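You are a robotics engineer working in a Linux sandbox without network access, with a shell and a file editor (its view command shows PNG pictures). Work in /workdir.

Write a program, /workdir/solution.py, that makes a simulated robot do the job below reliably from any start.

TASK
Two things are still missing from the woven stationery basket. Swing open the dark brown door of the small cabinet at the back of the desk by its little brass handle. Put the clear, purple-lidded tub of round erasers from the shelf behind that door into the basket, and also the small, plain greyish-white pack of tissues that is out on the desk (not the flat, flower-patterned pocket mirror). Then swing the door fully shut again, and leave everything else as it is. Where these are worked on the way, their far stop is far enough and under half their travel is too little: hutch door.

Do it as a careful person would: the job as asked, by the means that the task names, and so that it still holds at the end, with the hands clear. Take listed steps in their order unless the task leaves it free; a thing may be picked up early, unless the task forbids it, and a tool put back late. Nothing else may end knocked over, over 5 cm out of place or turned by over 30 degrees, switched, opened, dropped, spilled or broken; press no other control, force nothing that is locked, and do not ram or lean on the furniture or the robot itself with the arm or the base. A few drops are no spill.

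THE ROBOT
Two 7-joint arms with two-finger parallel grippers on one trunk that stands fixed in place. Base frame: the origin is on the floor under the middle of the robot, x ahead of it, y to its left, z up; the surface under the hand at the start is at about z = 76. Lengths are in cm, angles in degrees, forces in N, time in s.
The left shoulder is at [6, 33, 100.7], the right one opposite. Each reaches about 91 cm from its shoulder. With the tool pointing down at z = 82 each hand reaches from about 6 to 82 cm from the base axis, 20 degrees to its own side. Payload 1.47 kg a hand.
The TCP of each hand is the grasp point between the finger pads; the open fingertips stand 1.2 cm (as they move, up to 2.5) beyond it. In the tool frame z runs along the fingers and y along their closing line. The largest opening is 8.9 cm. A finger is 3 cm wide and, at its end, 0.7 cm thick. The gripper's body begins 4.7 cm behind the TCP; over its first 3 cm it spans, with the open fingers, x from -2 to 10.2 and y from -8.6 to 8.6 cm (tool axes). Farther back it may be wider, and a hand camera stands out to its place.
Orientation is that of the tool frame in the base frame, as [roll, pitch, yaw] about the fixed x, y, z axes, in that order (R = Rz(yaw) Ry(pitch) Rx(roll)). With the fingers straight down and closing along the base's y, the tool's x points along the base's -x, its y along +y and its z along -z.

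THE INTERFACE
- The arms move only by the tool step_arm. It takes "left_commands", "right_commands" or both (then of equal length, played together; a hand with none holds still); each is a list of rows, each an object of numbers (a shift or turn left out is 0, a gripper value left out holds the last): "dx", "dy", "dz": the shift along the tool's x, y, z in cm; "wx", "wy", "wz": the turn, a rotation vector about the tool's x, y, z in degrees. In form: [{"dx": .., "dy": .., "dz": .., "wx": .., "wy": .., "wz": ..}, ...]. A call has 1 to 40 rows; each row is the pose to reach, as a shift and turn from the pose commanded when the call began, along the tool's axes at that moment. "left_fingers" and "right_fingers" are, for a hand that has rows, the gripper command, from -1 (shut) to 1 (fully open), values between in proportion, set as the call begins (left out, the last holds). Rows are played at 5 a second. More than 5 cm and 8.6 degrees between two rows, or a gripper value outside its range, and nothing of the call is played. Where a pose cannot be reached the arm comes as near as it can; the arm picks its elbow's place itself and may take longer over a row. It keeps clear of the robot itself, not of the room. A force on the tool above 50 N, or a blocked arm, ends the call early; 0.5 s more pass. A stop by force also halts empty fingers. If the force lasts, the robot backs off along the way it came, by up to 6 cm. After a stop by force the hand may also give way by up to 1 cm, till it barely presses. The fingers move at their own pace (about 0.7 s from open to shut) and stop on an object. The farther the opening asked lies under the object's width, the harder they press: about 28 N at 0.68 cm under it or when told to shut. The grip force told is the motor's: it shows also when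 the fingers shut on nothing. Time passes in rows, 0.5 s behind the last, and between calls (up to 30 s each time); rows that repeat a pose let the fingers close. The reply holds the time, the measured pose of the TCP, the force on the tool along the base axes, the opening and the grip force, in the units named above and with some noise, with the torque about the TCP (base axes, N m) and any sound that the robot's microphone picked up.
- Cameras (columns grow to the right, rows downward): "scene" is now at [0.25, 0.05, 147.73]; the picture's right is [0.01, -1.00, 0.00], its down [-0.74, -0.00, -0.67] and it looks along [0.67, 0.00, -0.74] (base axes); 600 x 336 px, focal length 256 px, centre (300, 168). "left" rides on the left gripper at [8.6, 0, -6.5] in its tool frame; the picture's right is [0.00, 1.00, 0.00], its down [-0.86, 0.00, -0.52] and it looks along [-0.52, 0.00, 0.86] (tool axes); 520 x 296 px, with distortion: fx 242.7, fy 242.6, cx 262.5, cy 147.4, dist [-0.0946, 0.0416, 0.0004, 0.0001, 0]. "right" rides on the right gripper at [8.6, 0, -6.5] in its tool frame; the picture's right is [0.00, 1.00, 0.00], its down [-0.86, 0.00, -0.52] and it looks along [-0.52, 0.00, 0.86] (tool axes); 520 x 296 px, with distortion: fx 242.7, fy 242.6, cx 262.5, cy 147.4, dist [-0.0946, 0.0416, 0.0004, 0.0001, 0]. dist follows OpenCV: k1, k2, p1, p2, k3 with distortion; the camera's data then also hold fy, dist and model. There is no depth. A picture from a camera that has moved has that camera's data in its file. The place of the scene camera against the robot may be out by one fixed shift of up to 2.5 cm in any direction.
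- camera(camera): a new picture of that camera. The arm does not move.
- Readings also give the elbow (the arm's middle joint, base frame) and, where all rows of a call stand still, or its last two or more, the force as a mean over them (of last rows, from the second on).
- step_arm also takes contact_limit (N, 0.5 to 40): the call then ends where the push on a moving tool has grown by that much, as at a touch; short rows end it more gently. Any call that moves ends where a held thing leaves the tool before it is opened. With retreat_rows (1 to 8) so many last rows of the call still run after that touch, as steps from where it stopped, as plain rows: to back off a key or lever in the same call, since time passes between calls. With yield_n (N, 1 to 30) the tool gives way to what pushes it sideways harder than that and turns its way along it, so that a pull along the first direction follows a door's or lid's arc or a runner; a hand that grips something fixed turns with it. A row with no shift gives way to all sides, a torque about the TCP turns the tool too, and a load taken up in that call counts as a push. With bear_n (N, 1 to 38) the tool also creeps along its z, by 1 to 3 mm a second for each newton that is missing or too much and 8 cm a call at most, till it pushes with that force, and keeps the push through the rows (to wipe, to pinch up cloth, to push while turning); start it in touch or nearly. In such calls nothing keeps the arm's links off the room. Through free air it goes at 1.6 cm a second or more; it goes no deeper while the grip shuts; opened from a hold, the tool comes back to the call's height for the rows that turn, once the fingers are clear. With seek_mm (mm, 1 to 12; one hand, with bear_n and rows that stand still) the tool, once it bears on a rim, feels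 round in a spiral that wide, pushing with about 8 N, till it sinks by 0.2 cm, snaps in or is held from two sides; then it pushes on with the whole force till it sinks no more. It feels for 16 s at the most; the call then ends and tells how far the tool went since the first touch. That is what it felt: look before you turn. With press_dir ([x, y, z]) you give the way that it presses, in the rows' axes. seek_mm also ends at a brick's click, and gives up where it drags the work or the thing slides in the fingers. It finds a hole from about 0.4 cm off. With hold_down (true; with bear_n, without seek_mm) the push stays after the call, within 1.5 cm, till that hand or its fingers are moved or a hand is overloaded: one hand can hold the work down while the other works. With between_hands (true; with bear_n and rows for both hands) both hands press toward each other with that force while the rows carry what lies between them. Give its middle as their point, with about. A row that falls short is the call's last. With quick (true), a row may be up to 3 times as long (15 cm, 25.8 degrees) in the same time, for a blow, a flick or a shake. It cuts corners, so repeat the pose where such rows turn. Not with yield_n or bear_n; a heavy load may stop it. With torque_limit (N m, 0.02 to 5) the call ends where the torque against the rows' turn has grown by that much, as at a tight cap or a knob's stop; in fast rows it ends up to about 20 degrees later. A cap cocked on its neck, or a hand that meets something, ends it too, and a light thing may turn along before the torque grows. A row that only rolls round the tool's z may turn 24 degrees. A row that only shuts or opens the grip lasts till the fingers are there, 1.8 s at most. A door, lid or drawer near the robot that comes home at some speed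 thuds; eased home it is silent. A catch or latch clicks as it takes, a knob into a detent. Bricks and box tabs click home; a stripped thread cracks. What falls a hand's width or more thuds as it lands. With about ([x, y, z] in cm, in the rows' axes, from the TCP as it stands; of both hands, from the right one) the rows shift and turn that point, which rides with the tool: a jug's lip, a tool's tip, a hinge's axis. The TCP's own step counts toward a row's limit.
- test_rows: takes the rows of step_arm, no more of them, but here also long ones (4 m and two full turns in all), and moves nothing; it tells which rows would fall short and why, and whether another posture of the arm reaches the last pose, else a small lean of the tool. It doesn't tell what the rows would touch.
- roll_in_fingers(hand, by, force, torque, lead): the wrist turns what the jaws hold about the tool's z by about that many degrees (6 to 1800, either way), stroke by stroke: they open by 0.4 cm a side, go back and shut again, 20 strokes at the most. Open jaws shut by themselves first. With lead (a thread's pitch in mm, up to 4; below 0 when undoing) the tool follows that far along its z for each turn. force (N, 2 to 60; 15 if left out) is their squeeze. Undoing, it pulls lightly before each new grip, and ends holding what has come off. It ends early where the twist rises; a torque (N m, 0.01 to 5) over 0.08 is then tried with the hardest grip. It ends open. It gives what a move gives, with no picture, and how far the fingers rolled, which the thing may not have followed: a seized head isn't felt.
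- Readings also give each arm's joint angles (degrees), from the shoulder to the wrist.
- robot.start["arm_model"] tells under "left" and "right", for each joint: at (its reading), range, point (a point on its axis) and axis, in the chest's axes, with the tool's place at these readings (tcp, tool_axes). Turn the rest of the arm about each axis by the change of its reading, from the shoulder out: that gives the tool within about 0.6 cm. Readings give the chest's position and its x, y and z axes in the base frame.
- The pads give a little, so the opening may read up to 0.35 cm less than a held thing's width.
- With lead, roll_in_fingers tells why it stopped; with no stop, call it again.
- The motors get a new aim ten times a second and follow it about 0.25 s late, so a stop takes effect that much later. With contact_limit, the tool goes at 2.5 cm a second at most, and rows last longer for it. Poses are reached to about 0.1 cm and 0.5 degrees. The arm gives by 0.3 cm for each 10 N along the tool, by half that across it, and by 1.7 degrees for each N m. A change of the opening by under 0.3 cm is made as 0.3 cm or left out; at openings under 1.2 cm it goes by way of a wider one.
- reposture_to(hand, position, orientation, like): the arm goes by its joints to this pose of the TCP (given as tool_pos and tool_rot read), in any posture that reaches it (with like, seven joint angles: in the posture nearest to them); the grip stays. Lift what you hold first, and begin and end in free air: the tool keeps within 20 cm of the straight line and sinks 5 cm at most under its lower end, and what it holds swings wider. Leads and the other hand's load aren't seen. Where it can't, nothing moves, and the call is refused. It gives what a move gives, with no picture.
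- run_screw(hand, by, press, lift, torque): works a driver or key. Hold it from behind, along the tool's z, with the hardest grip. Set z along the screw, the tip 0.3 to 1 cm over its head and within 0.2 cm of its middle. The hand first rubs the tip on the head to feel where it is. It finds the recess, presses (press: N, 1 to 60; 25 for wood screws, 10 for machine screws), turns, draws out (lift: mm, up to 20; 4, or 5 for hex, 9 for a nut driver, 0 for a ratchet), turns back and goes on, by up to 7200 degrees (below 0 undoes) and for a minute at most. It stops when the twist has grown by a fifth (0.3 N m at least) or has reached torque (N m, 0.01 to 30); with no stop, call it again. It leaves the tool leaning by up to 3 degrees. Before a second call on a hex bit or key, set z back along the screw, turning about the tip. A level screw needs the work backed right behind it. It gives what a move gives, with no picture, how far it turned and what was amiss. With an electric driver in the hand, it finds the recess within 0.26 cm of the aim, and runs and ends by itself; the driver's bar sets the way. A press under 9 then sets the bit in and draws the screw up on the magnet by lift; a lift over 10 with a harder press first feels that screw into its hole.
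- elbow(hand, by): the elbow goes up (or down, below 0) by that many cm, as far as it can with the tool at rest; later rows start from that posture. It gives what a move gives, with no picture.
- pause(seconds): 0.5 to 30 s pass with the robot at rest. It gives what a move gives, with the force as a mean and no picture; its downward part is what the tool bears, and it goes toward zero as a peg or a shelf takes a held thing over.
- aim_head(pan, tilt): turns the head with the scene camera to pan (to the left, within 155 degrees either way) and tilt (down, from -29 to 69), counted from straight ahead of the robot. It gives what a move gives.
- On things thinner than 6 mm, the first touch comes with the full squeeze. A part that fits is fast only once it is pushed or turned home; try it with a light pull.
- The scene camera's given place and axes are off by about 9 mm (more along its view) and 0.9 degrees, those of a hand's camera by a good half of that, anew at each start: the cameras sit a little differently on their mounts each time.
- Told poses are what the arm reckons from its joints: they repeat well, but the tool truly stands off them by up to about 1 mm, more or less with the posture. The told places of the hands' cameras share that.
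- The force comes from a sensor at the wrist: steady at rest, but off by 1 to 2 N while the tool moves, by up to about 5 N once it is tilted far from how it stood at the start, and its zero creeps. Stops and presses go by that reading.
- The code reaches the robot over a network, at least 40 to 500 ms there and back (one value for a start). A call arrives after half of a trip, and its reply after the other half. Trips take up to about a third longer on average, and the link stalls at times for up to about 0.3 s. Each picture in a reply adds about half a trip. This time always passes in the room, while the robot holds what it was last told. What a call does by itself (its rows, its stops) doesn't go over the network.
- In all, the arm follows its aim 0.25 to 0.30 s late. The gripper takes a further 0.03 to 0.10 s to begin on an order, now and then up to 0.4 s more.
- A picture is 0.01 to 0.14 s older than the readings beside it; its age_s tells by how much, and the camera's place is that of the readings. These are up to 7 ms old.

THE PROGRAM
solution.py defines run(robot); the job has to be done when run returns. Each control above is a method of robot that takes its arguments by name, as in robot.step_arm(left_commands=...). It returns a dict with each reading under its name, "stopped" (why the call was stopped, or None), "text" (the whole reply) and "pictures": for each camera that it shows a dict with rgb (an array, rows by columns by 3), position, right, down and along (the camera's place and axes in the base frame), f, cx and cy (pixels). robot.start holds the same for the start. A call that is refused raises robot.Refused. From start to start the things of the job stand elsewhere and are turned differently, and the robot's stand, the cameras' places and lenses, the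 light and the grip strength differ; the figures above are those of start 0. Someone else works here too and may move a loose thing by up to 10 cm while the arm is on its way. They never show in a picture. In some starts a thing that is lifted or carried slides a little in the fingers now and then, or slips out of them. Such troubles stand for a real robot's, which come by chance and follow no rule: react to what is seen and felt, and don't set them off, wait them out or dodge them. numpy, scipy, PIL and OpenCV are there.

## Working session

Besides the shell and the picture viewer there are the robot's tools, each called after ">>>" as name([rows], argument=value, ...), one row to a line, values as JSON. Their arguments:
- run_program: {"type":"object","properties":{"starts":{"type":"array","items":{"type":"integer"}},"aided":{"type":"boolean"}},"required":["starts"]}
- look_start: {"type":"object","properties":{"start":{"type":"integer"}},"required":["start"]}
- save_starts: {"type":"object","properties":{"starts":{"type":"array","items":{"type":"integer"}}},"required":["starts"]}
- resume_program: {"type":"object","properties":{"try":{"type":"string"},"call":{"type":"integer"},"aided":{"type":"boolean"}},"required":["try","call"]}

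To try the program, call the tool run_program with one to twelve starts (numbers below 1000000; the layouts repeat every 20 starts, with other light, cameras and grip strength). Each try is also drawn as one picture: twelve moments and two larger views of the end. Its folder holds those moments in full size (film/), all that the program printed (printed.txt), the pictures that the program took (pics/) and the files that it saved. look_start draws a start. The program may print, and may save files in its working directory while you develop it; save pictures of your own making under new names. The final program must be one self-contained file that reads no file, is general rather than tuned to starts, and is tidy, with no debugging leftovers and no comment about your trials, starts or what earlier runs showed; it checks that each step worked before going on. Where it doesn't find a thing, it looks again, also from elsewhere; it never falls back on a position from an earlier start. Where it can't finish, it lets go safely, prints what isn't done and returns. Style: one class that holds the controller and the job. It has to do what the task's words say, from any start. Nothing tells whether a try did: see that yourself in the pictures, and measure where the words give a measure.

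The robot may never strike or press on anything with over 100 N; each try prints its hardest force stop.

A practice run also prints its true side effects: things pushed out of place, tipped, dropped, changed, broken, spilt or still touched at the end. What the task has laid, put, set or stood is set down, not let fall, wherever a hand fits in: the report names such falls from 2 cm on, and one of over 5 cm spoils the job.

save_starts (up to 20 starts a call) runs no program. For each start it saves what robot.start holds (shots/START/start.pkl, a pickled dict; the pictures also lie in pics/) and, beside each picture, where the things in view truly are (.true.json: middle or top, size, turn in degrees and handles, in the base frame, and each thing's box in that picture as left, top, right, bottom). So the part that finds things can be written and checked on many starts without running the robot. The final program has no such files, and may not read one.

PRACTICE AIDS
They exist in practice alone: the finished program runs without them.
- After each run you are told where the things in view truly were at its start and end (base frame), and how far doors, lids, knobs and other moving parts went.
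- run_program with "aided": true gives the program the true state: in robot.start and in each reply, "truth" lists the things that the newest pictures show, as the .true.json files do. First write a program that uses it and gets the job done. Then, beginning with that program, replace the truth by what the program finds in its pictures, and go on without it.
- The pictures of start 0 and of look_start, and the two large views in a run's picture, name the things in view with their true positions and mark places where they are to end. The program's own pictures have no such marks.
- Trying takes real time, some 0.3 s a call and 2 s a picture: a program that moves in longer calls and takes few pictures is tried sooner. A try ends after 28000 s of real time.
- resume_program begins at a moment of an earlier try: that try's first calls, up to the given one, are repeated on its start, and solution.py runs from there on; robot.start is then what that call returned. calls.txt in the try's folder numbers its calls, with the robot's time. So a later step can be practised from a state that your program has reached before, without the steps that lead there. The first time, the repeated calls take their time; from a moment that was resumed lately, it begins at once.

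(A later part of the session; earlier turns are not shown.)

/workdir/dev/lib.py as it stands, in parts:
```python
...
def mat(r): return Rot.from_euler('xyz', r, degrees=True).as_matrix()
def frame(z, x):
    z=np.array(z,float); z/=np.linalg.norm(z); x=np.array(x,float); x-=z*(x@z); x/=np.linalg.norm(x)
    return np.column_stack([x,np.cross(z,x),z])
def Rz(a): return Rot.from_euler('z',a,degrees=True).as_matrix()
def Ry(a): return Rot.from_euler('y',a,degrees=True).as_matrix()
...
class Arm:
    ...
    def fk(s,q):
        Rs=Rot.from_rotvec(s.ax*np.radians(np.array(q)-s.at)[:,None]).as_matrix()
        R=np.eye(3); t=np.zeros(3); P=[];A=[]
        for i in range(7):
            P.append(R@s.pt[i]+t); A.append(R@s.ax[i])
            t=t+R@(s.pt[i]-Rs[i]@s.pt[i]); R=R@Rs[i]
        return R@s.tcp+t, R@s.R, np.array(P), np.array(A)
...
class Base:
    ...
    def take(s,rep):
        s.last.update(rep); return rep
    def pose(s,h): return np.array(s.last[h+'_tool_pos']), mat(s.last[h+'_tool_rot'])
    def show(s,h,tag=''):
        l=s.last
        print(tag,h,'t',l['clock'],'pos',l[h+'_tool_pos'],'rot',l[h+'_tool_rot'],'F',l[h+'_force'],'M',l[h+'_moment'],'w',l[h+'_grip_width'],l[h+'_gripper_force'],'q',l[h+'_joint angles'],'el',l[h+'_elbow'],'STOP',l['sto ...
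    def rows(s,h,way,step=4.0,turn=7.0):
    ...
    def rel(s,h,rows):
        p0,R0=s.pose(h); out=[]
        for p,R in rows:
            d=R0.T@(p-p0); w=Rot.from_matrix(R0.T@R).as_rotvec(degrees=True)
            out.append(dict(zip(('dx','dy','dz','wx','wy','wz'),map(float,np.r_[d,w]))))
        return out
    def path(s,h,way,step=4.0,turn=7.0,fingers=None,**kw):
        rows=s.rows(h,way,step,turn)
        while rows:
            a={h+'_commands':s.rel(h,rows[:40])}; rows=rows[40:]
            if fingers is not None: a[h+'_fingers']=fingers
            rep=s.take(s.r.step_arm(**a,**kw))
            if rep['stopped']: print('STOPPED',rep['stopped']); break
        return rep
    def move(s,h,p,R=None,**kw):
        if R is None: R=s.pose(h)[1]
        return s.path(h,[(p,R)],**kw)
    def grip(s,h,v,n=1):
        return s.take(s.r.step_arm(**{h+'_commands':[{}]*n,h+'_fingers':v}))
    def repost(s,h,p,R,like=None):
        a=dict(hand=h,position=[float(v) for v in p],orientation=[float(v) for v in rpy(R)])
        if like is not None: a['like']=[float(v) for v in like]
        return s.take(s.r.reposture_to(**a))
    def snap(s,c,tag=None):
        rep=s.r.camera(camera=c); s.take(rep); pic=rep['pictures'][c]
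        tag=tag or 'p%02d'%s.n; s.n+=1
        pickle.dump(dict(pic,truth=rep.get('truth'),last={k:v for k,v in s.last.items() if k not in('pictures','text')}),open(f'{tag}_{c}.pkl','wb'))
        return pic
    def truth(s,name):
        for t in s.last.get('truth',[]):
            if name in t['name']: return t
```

View /workdir/pics/a.png

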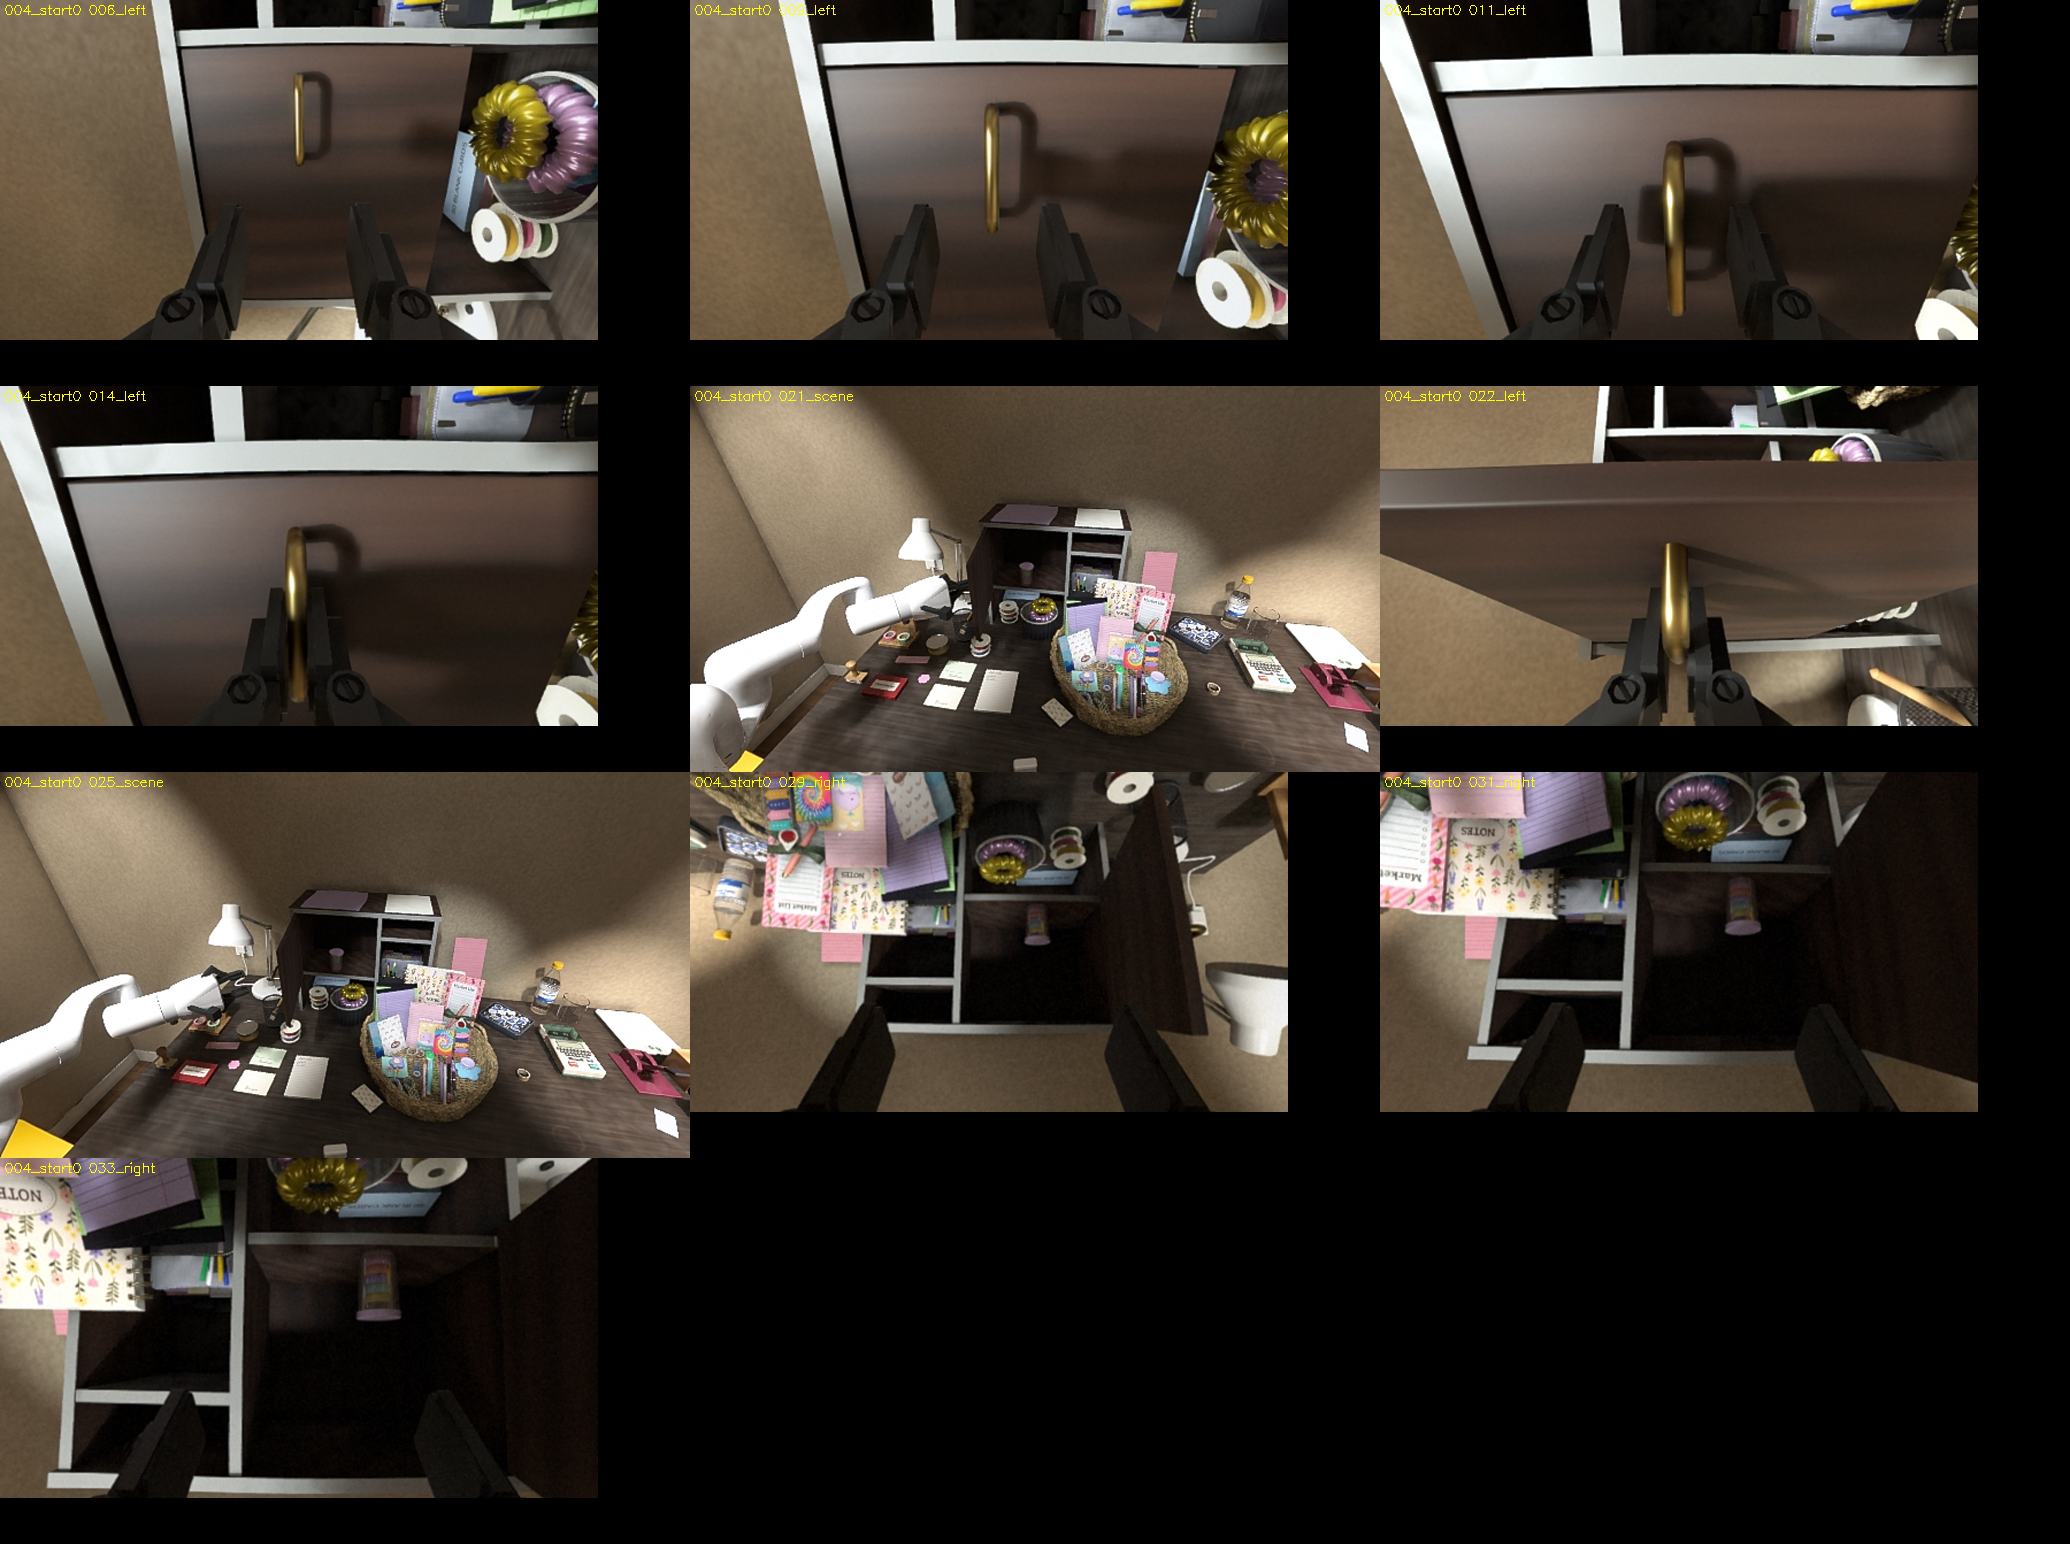

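```bash
cd /workdir/dev; cat >> lib.py <<'E'

from scipy.optimize import least_squares
def solve(arm,p,R,like,w=(0.2,0.05,1,0.05,1,0.05,0.02),wr=1.0,q0=None):
    like=np.array(like,float); w=np.array(w)*0.003
    def res(q):
        tp,tR,_,_=arm.fk(q)
        return np.r_[tp-p, 20*wr*Rot.from_matrix(tR@R.T).as_rotvec(), w*(q-like)]
    lo,hi=arm.lim[:,0]+3,arm.lim[:,1]-3
    r=least_squares(res,np.clip(like if q0 is None else q0,lo+.1,hi-.1),bounds=(lo,hi),x_scale=10)
    return r.x,np.linalg.norm(r.fun[:6])
def side(yaw,pitch=0): return Rz(yaw)@Ry(pitch)@frame([1,0,0],[0,-1,0])
def up(yaw,pitch=0): return Rz(yaw)@Ry(pitch)@frame([1,0,0],[0,0,1])
E
cat > ikexp.py <<'E'
from lib import *
s=pickle.load(open('../shots/0/start.pkl','rb'))
A={h:Arm(s['arm_model'][h],np.array(s['chest position'])) for h in('left','right')}
np.set_printoptions(precision=1,suppress=True,linewidth=200)
for h,dy,amax,y0,y1 in(('left',5,98,-10,-50),('left',0,98,-10,-50),('left',-10,98,-15,-50),('right',-30,78,5,-28)):
    H=np.array([86.1,13.5+dy,107]); P=np.array([88.9,34.8+dy,107]); print(h,dy)
    for like in ([0,30,0,90,0,-40,-90 if h=='left' else 90],[0,30,0,90,-90,40,0],[0,30,0,90,90,40,170 if h=='left' else 0]):
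      q=like
      for a,back in ((0,22),(0,0.8),(amax/3,.8),(amax*2/3,.8),(amax,.8),(amax,12)):
        R=side(y0+(y1-y0)*a/amax); p=P+Rz(-a)@(H-P)-back*R[:,2]
        q,e=solve(A[h],p,R,like,q0=q); J=A[h].fk(q)[2]
        print('  %3d %4.1f'%(a,back),q,'%.2f'%e,J[3],J[5])
      print()
E
python3 ikexp.py
```

```text
left 5
    0 22.0 [ 10.4  16.6   0.3 138.7   0.8 -65.3 -90.4] 0.00 [ 19.2  30.6 127.3] [40.1 26.5 99.4]
    0  0.8 [ 10.4  47.8   0.1  84.    0.7 -41.8 -90.6] 0.00 [ 30.8  28.4 116.5] [61.  22.8 99.4]
   32  0.8 [ -3.1  32.2  -0.3 111.2 -32.  -57.9 -71.5] 0.00 [ 26.   34.1 122.7] [52.6 35.7 99.8]
   65  0.8 [ -7.7  35.6 -19.5 105.1 -60.5 -78.7 -49.1] 0.00 [ 26.6  37.6 121.7] [ 50.9  52.7 101.3]
   98  0.8 [-28.7  62.7 -16.4  50.1 -75.1 -92.  -21.1] 0.00 [ 30.2  47.9 109.6] [ 57.2  69.6 104.3]
   98 12.0 [-49.4  62.5   8.9  49.4 -99.3 -92.  -21.4] 0.01 [ 25.1  54.  109.6] [ 50.   78.2 104.2]

    0 22.0 [ 108.3 -113.   -78.7  137.4 -170.3   55.6  -29.8] 0.01 [19.5 57.4 90.2] [ 41.3  33.1 103.2]
    0  0.8 [ 145.4 -107.8  -66.5   82.9 -172.    36.   -35.3] 0.03 [32.2 45.2 93.7] [ 62.1  29.  102.6]
   32  0.8 [ 120.4 -113.   -73.6  108.4 -150.3   28.3  -51.4] 0.00 [24.3 54.2 90.6] [ 53.5  37.8 101.1]
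   65  0.8 [  98.9 -113.   -79.6  118.8  -94.9   19.9 -100.6] 0.00 [15.3 59.2 90.1] [47.1 47.5 99.5]
   98  0.8 [  96.4 -113.   -69.   103.   -46.3   45.  -144.6] 0.00 [14. 60. 91.] [ 47.1  61.1 102.6]
   98 12.0 [  83.5 -113.   -68.3  103.4  -37.7   55.9 -149.4] 0.00 [ 7.7 61.1 91. ] [ 39.6  69.4 103.1]

    0 22.0 [-81.4 -74.2  82.2 135.3 168.8  47.2 172. ] 0.01 [  6.9   4.5 109.4] [ 38.8  19.2 108.1]
    0  0.8 [-120.4  -74.    96.9   80.3  170.    29.5  172. ] 0.00 [ 24.9  11.2 108.1] [ 59.7  15.5 108.1]
   32  0.8 [-106.7  -71.1   88.5  118.4  165.7   67.7  171.8] 0.00 [ 19.    8.  110.3] [ 48.7  26.6 108.1]
   65  0.8 [-122.6  -45.9   92.   126.4  140.1   95.5  154.2] 0.00 [ 21.8  18.  120.9] [ 43.9  43.2 110.3]
   98  0.8 [-159.1  -61.7   98.1  104.   143.4  126.6  163. ] 0.00 [ 32.3  28.5 113.9] [ 46.3  60.4 109.2]
   98 12.0 [-172.   -65.8   95.2  103.6  144.3  141.3  163.5] 0.01 [ 33.4  34.4 112.3] [ 39.   68.9 109.2]

left 0
    0 22.0 [ 19.4  18.3   0.  135.9  10.4 -64.5 -94.5] 0.00 [ 19.4  28.3 126.9] [40.  21.  99.4]
    0  0.8 [ 16.9  50.2  -1.   79.7   9.7 -40.1 -96.6] 0.00 [ 30.8  25.6 115.4] [60.9 17.1 99.5]
   32  0.8 [  2.7  32.1   1.1 111.8 -24.  -56.1 -76.7] 0.00 [ 26.   32.  122.7] [52.3 30.1 99.6]
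   65  0.8 [ -6.5  31.7 -13.1 111.1 -57.2 -73.7 -54.8] 0.00 [ 25.5  36.4 122.9] [ 50.6  47.2 100.8]
   98  0.8 [-19.7  54.2 -21.   68.8 -71.6 -92.  -29.7] 0.00 [ 30.4  43.7 113.9] [ 56.9  64.3 103.2]
   98 12.0 [-42.4  50.7   0.   72.6 -91.3 -92.  -33.4] 0.00 [ 25.2  50.5 115.2] [ 49.5  72.7 102.8]

    0 22.0 [  16.5   -1.7    0.2  130.8 -169.4   39.6   81.8] 0.00 [ 10.2  31.7 130.1] [ 40.3  22.7 114.5]
    0  0.8 [   8.4   38.6    7.7   74.3 -168.7   23.4   74.7] 0.01 [ 28.   29.  120.4] [ 61.4  19.9 114.3]
   32  0.8 [ -58.3   88.2   95.5  105.5 -166.    24.5  -11.8] 0.01 [ 25.8  55.2 102.1] [ 54.6  35.3 105.4]
   65  0.8 [ -76.9   89.9   89.2  113.2 -116.    -0.9  -64.3] 0.01 [ 17.7  60.4 100.7] [ 49.9  46.3 100.2]
   98  0.8 [ -84.3  109.5  105.4  109.8  -45.5   35.5 -143.1] 0.00 [13.8 60.5 92.3] [ 47.2  56.1 102.4]
   98 12.0 [ -98.5  112.4  107.5  112.4  -39.1   47.9 -147.1] 0.00 [ 6.9 61.1 91. ] [ 39.7  64.5 102.9]

    0 22.0 [-77.7 -74.8  83.5 130.5 170.5  38.7 172. ] 0.00 [  5.1   4.4 109. ] [ 38.8  14.2 108.1]
    0  0.8 [-119.6  -74.9   97.8   73.6  170.8   21.9  172. ] 0.00 [ 24.6  10.8 107.6] [ 59.7  10.5 108.1]
   32  0.8 [-101.8  -71.7   88.9  116.   167.    60.5  172. ] 0.00 [ 16.8   6.9 110. ] [ 48.7  21.6 108.1]
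   65  0.8 [-113.3  -43.    91.1  128.3  141.4   87.9  152.3] 0.00 [ 18.8  16.7 122.1] [ 43.9  38.3 110.5]
   98  0.8 [-149.6  -58.6   96.7  110.5  141.3  122.7  160.9] 0.00 [ 30.5  24.7 115.4] [ 46.3  55.4 109.5]
   98 12.0 [-162.4  -58.    95.6  111.7  134.3  136.   156.9] 0.00 [ 31.5  30.4 115.8] [ 39.3  64.1 110. ]

left -10
    0 22.0 [ 27.7  22.5   0.  128.8  14.5 -62.  -96.9] 0.00 [ 20.2  25.5 125.8] [40.8 14.7 99.5]
    0  0.8 [  25.    57.2   -2.    66.6   15.8  -34.5 -101.4] 0.00 [ 31.   21.6 112.2] [61.1  8.6 99.6]
   32  0.8 [ 13.2  35.    1.7 106.9 -15.3 -52.7 -81.6] 0.00 [ 26.5  28.  121.7] [52.8 20.8 99.5]
   65  0.8 [ -0.2  28.9  -5.6 116.1 -48.2 -67.  -62.7] 0.00 [ 24.7  33.6 123.8] [ 50.6  37.  100.2]
   98  0.8 [  0.9  47.4 -33.7  88.1 -61.1 -92.  -36.2] 0.00 [ 30.6  35.5 117.3] [ 56.5  54.  102.5]
   98 12.0 [-23.8  38.7 -13.5  97.5 -80.1 -92.  -44.8] 0.00 [ 25.9  43.1 120.4] [ 48.7  62.1 101.6]

    0 22.0 [  22.6    3.8    1.7  124.5 -165.2   39.3   78.3] 0.00 [ 12.5  30.1 129.6] [ 41.4  17.1 114.4]
    0  0.8 [  17.1   46.2    5.2   61.7 -162.1   19.    69.2] 0.01 [ 29.5  25.3 117.2] [ 62.2  12.7 114.1]
   32  0.8 [ -46.3   75.6   89.4  100.7 -172.    27.5    6.8] 0.01 [ 29.4  49.9 107.9] [ 55.7  26.5 107.9]
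   65  0.8 [ -66.1  101.    96.8  114.1 -136.1   13.4  -52.1] 0.01 [22.5 57.3 95.7] [ 51.3  37.9 101. ]
   98  0.8 [ -79.1  106.8   99.9  117.4  -57.5   21.8 -131.2] 0.00 [16.4 59.8 93.1] [ 48.   46.8 101.3]
   98 12.0 [ -96.6  114.8  103.   125.1  -52.5   35.8 -135.9] 0.00 [ 8.  60.5 89.5] [ 40.4  55.1 101.7]

    0 22.0 [104.2  74.9 -94.5 122.9 171.5  34.  172. ] 0.00 [  4.2   4.4 108.7] [ 39.1   8.3 108.1]
    0  0.8 [ 57.3  72.8 -74.4  57.5 172.   12.6 164.8] 0.02 [ 25.6  11.8 108. ] [ 59.6   3.  109. ]
   32  0.8 [ 20.   19.8  -2.3 103.2 164.1  34.1 104. ] 0.00 [ 20.   28.1 126.5] [ 51.5  18.2 114.4]
   65  0.8 [  2.    6.4   1.2 123.4 132.1  51.1 124.6] 0.00 [ 14.5  32.6 129.2] [ 45.7  30.9 113.2]
   98  0.8 [-19.1  14.1   1.3 115.4 104.3  72.9 138.3] 0.00 [ 17.6  36.9 127.8] [ 47.5  46.4 112. ]
   98 12.0 [-32.    9.2  -0.8 122.1  94.9  84.6 138.5] 0.00 [ 14.3  38.3 128.8] [ 40.3  55.  112. ]

right -30
    0 22.0 [ 22.   18.2  -0.1 135.8  18.7 -65.2  82. ] 0.00 [ 19.1 -27.7 126.9] [ 39.5 -19.5  99.5]
    0  0.8 [ 17.2  49.4  -1.5  80.8  17.1 -41.3  78.1] 0.00 [ 30.6 -25.5 115.8] [ 60.6 -17.2  99.6]
   26  0.8 [ 23.8  42.1   8.7  92.4  44.2 -57.5  55.3] 0.00 [ 27.2 -22.8 119. ] [ 52.2  -6.1 100.8]
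   52  0.8 [ 24.2  54.   33.3  74.6  53.6 -80.2  30.2] 0.00 [ 28.8 -19.6 114.4] [ 47.9   7.6 103.2]
   78  0.8 [ 52.5  74.   -1.1  26.5  87.3 -74.1  11.1] 2.80 [ 24.1  -9.6 103.7] [ 45.6  18.2 105.1]
   78 12.0 [ 61.5  73.9   2.1  26.4  86.7 -85.6  10.3] 2.22 [ 20.   -6.9 103.8] [ 36.5  24.1 105.3]

    0 22.0 [  17.1   -2.4    0.3  131.9 -161.    41.1 -104.5] 0.00 [  9.8 -31.8 130.2] [ 39.8 -22.5 114.4]
    0  0.8 [   9.7   36.8    3.7   77.2 -161.8   25.4 -108.8] 0.01 [ 27.4 -29.  121. ] [ 60.9 -21.2 114.2]
   26  0.8 [  24.9   22.4   -3.4  101.3 -136.    42.  -124.2] 0.00 [ 20.7 -26.6 125.8] [ 51.3 -14.7 113.3]
   52  0.8 [  39.8   21.9   -3.3  104.  -112.4   60.7 -137.8] 0.00 [ 18.3 -23.1 125.9] [ 44.4  -4.  112.1]
   78  0.8 [  50.5   37.    -1.2   82.5  -95.6   78.8 -149.9] 0.00 [ 20.  -16.2 120.9] [ 41.9   9.3 110.8]
   78 12.0 [  60.4   34.4    1.3   86.6  -90.9   89.9 -149. ] 0.00 [ 16.2 -14.8 121.9] [ 32.   14.6 110.9]

    0 22.0 [ -82.4 -113.    78.6  131.9  161.    41.1   37. ] 0.01 [ 7.5 -5.2 90.2] [ 39.1 -14.5 102.4]
    0  0.8 [-126.9 -113.    59.6   78.4  161.2   28.1   53.2] 0.01 [ 26.4 -13.3  91.7] [ 60.3 -14.2 100.9]
   26  0.8 [-105.1 -113.    70.7   95.8  132.    21.2   71.6] 0.00 [18.  -7.6 90.8] [52.  -8.1 99.8]
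   52  0.8 [ -90.9 -113.    72.8  102.6   81.8   23.1  116.4] 0.00 [11.4 -5.5 90.7] [ 45.   -1.9 100.2]
   78  0.8 [ -93.4 -113.    60.    84.5   53.    48.2  145.6] 0.00 [12.2 -5.3 91.7] [ 42.    9.5 102.7]
   78 12.0 [ -78.7 -113.    62.1   89.5   44.7   55.7  148.9] 0.00 [ 5.1 -4.7 91.5] [ 32.   14.6 103.1]
```

```bash
cd /workdir/dev; cat >> lib.py <<'E'

def project(pic,P):
    d=np.asarray(P,float)-pic['position']
    z=d@pic['along']; x=d@pic['right']/z; y=d@pic['down']/z
    if 'dist' in pic:
        k1,k2,p1,p2,k3=pic['dist']; r2=np.minimum(x*x+y*y,4); g=1+r2*(k1+r2*(k2+r2*k3))
        x,y=x*g+2*p1*x*y+p2*(r2+2*x*x), y*g+p1*(r2+2*y*y)+2*p2*x*y
    u=np.stack([pic['cx']+pic['f']*x,pic['cy']+pic.get('fy',pic['f'])*y],-1)
    u[z<=0]=-1e4
    return u
def ortho(pic,o,ex,ey,n,m):
    J,I=np.meshgrid(np.arange(m),np.arange(n))
    P=np.array(o,float)+J[...,None]*np.array(ex,float)+I[...,None]*np.array(ey,float)
    u=project(pic,P).astype(np.float32)
    return cv2.remap(pic['rgb'],u[...,0],u[...,1],cv2.INTER_CUBIC)
E
cat > o.py <<'E'
from lib import *
ims=[]
for n in ('p03','p04','p02','p01'):
    pic=pickle.load(open(f'../runs/003_start0/{n}_right.pkl','rb'))
    s=0.06; x0,y0=82,12
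    im=ortho(pic,[x0,y0,76.9],[0,-s,0],[-s,0,0],int(38/s),int(48/s))[...,::-1].copy()
    im=(255*(im/255)**0.75).astype(np.uint8)
    for x in range(45,82,5):
        cv2.putText(im,str(x),(0,int((x0-x)/s)),0,.5,(0,255,255),1)
        for y in range(-35,12,5):
            cv2.circle(im,(int((y0-y)/s),int((x0-x)/s)),2,(0,0,255),-1)
            if x==45: cv2.putText(im,str(y),(int((y0-y)/s),int((x0-x)/s)+12),0,.5,(0,255,255),1)
    ims.append(im)
cv2.imwrite('../pics/a.png',np.vstack([np.hstack(ims[:2]),np.hstack(ims[2:])]))
E
python3 o.py
```

```text
(no output)
```

View /workdir/pics/a.png

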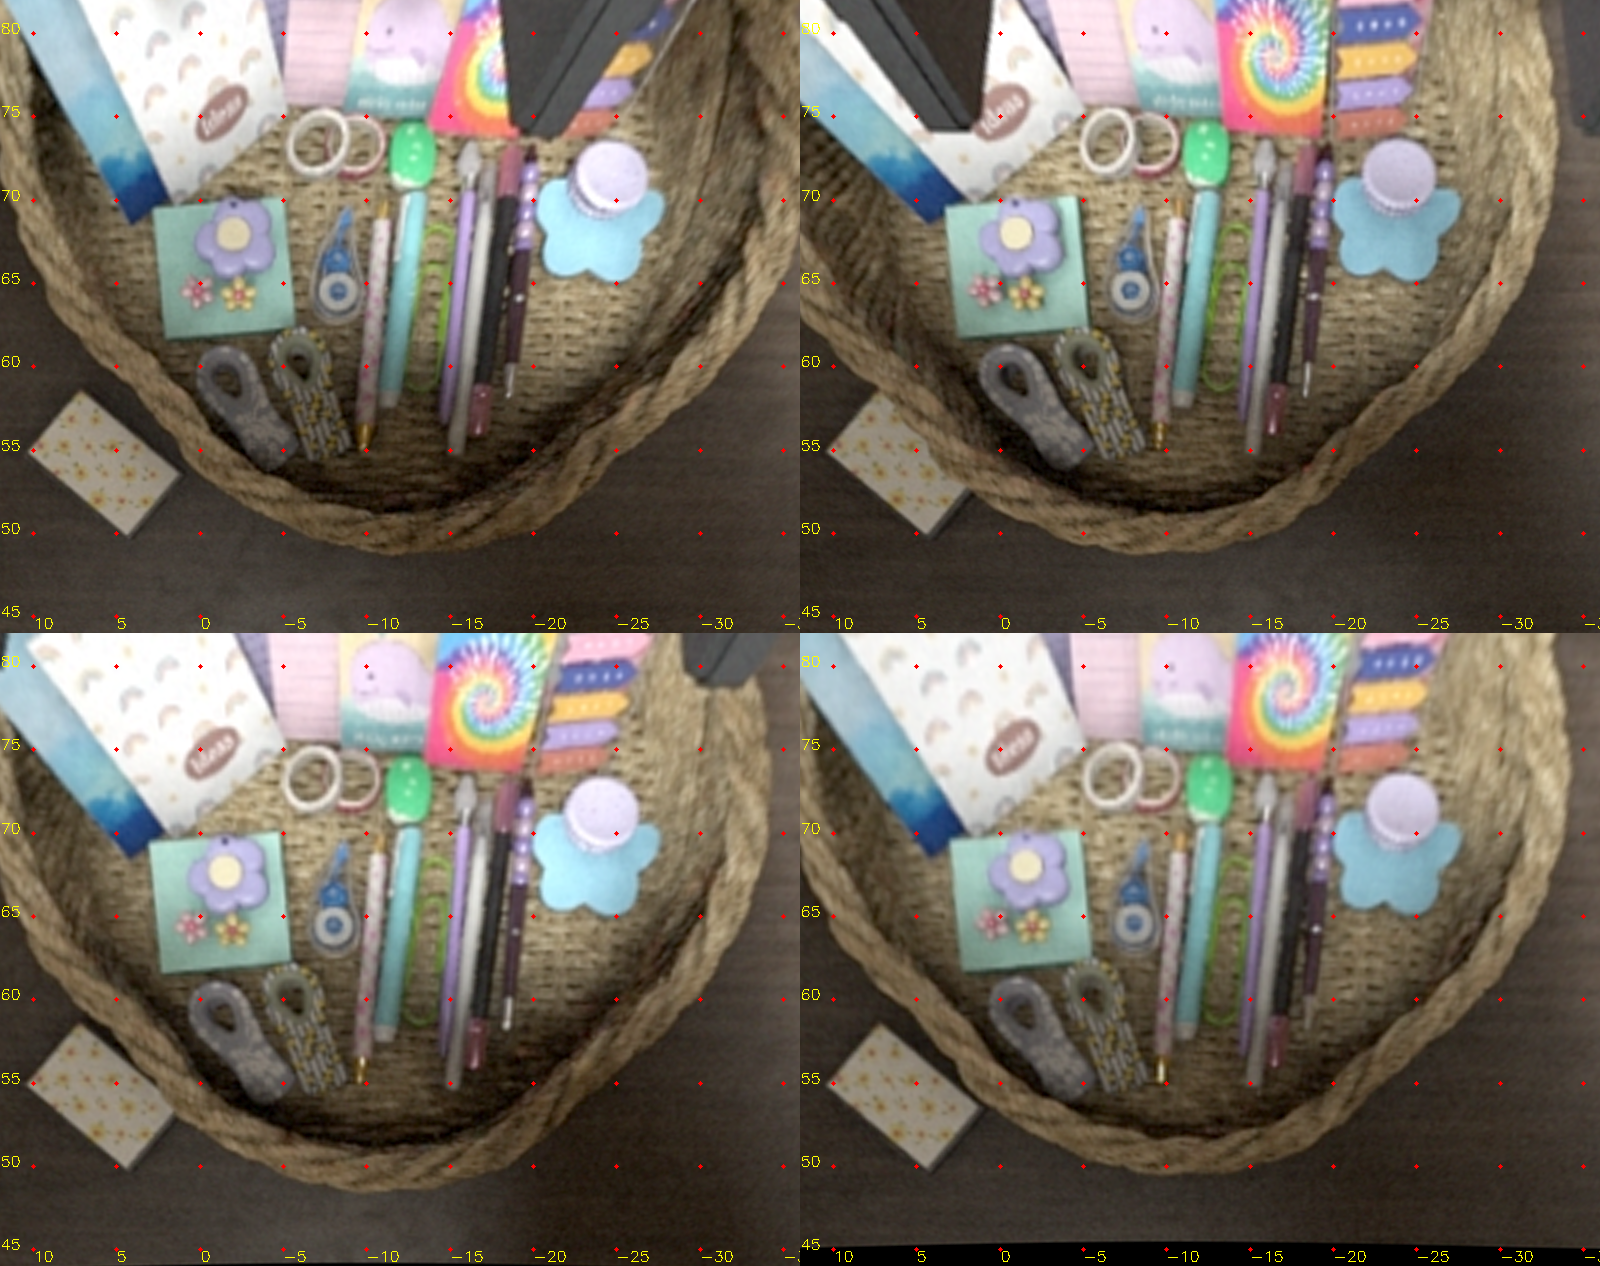

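```bash
cd /workdir/dev; cat >> lib.py <<'E'

def _q(s,h): return np.array(s.last[h+'_joint angles'])
def _travel(s,h,q1,hop=70):
    q0=_q(s,h); n=int(np.ceil(np.abs(q1-q0).max()/hop))
    for k in range(1,n+1):
        q=q0+(q1-q0)*k/n; p,R,_,_=s.arm[h].fk(q)
        try: s.repost(h,p,R,q)
        except s.r.Refused as e: print('REFUSED',e); raise
        if np.abs(_q(s,h)-q).max()>4: print('posture off',np.round(q),_q(s,h),s.last['stopped'])
def _goto(s,h,p,R,like,**k):
    q,e=solve(s.arm[h],np.array(p,float),R,like)
    if e>0.1: print('IK err',e)
    _travel(s,h,q,**k)
Base.q=_q; Base.travel=_travel; Base.goto=_goto
E
cat > e3.py <<'E'

def run(robot):
    b=Base(robot)
    D=mat([180,0,180])
    t=[t for t in robot.start['truth'] if 'hutch' in t['name']][0]
    b.move('right',[30,-42,120],D); b.move('left',[30,42,120],D)
    H=np.array(t['handles'][0]); P=np.array(t['pivot']); P[2]=H[2]
    b.take(robot.aim_head(pan=float(np.degrees(np.arctan2(H[1],80))),tilt=35)); b.snap('scene')
    h='left' if H[1]+8>0 else 'right'; S=np.array([6,33 if h=='left' else -33,100.7]); sg=1 if h=='left' else -1
    bear=lambda p: np.degrees(np.arctan2(p[1]-S[1],p[0]-S[0]))
    amax=97 if h=='left' else 78
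    y0=bear(H)-10; y1=-(amax-50)
    like=[0,0,0,120,160*sg,40,90*sg]
    R=side(y0)
    b.goto(h,H-30*R[:,2]+[0,0,4],R,like); b.show(h,'pre'); b.snap(h)
    b.move(h,H-14*R[:,2],R,fingers=0.0); b.show(h); b.snap(h)
    b.move(h,H-6*R[:,2],R); b.show(h); b.snap(h)
    b.move(h,H-0.8*R[:,2],R,contact_limit=6); b.show(h); b.snap(h)
    b.grip(h,-1); b.show(h)
    for a0,a1 in((0,1),(1,2),(2,4),(4,10),(10,30),(30,55),(55,amax)):
        way=[]
        for a in np.linspace(a0,a1,int(np.ceil((a1-a0)/5))+1)[1:]:
            R=side(y0+(y1-y0)*a/amax); way.append((P+Rz(-a)@(H-P)-0.8*R[:,2],R))
        rep=b.path(h,way); b.show(h,a1)
    b.snap(h)
    b.grip(h,-0.2); b.show(h)
    b.move(h,b.pose(h)[0]-10*R[:,2]); b.show(h); b.snap(h)
    b.move(h,b.pose(h)[0]+[-12,0,3]); b.show(h); b.snap('scene')
    T=b.truth('eraser tub'); print(T)
    T=np.array(T['centre']) if T else P+[5.1,-12.8,-10]
    T[2]=98.5
    R=up(bear(T),20); d=Rz(bear(T))@[1,0,0]
    like=[0,0,0,120,0,-30,0]
    b.goto(h,T-46*d+[0,0,12],R,like); b.show(h,'tubpre'); b.grip(h,0.7); b.snap(h)
    for back in (25,14,8):
        b.move(h,T-back*d+[0,0,1],R); b.show(h,back); b.snap(h)
    for back in (3,2,1.5,1,0.5,0):
        print(back,robot.test_rows(**{h+'_commands':b.rel(h,b.rows(h,[(T-back*d,R)],step=2))})['text'][:400])
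    b.move(h,T-1.2*d,R,step=1.5); b.show(h,T-1.2*d); b.snap(h); b.snap('scene')
E
cat lib.py e3.py > ../solution.py
```

```text
(no output)
```

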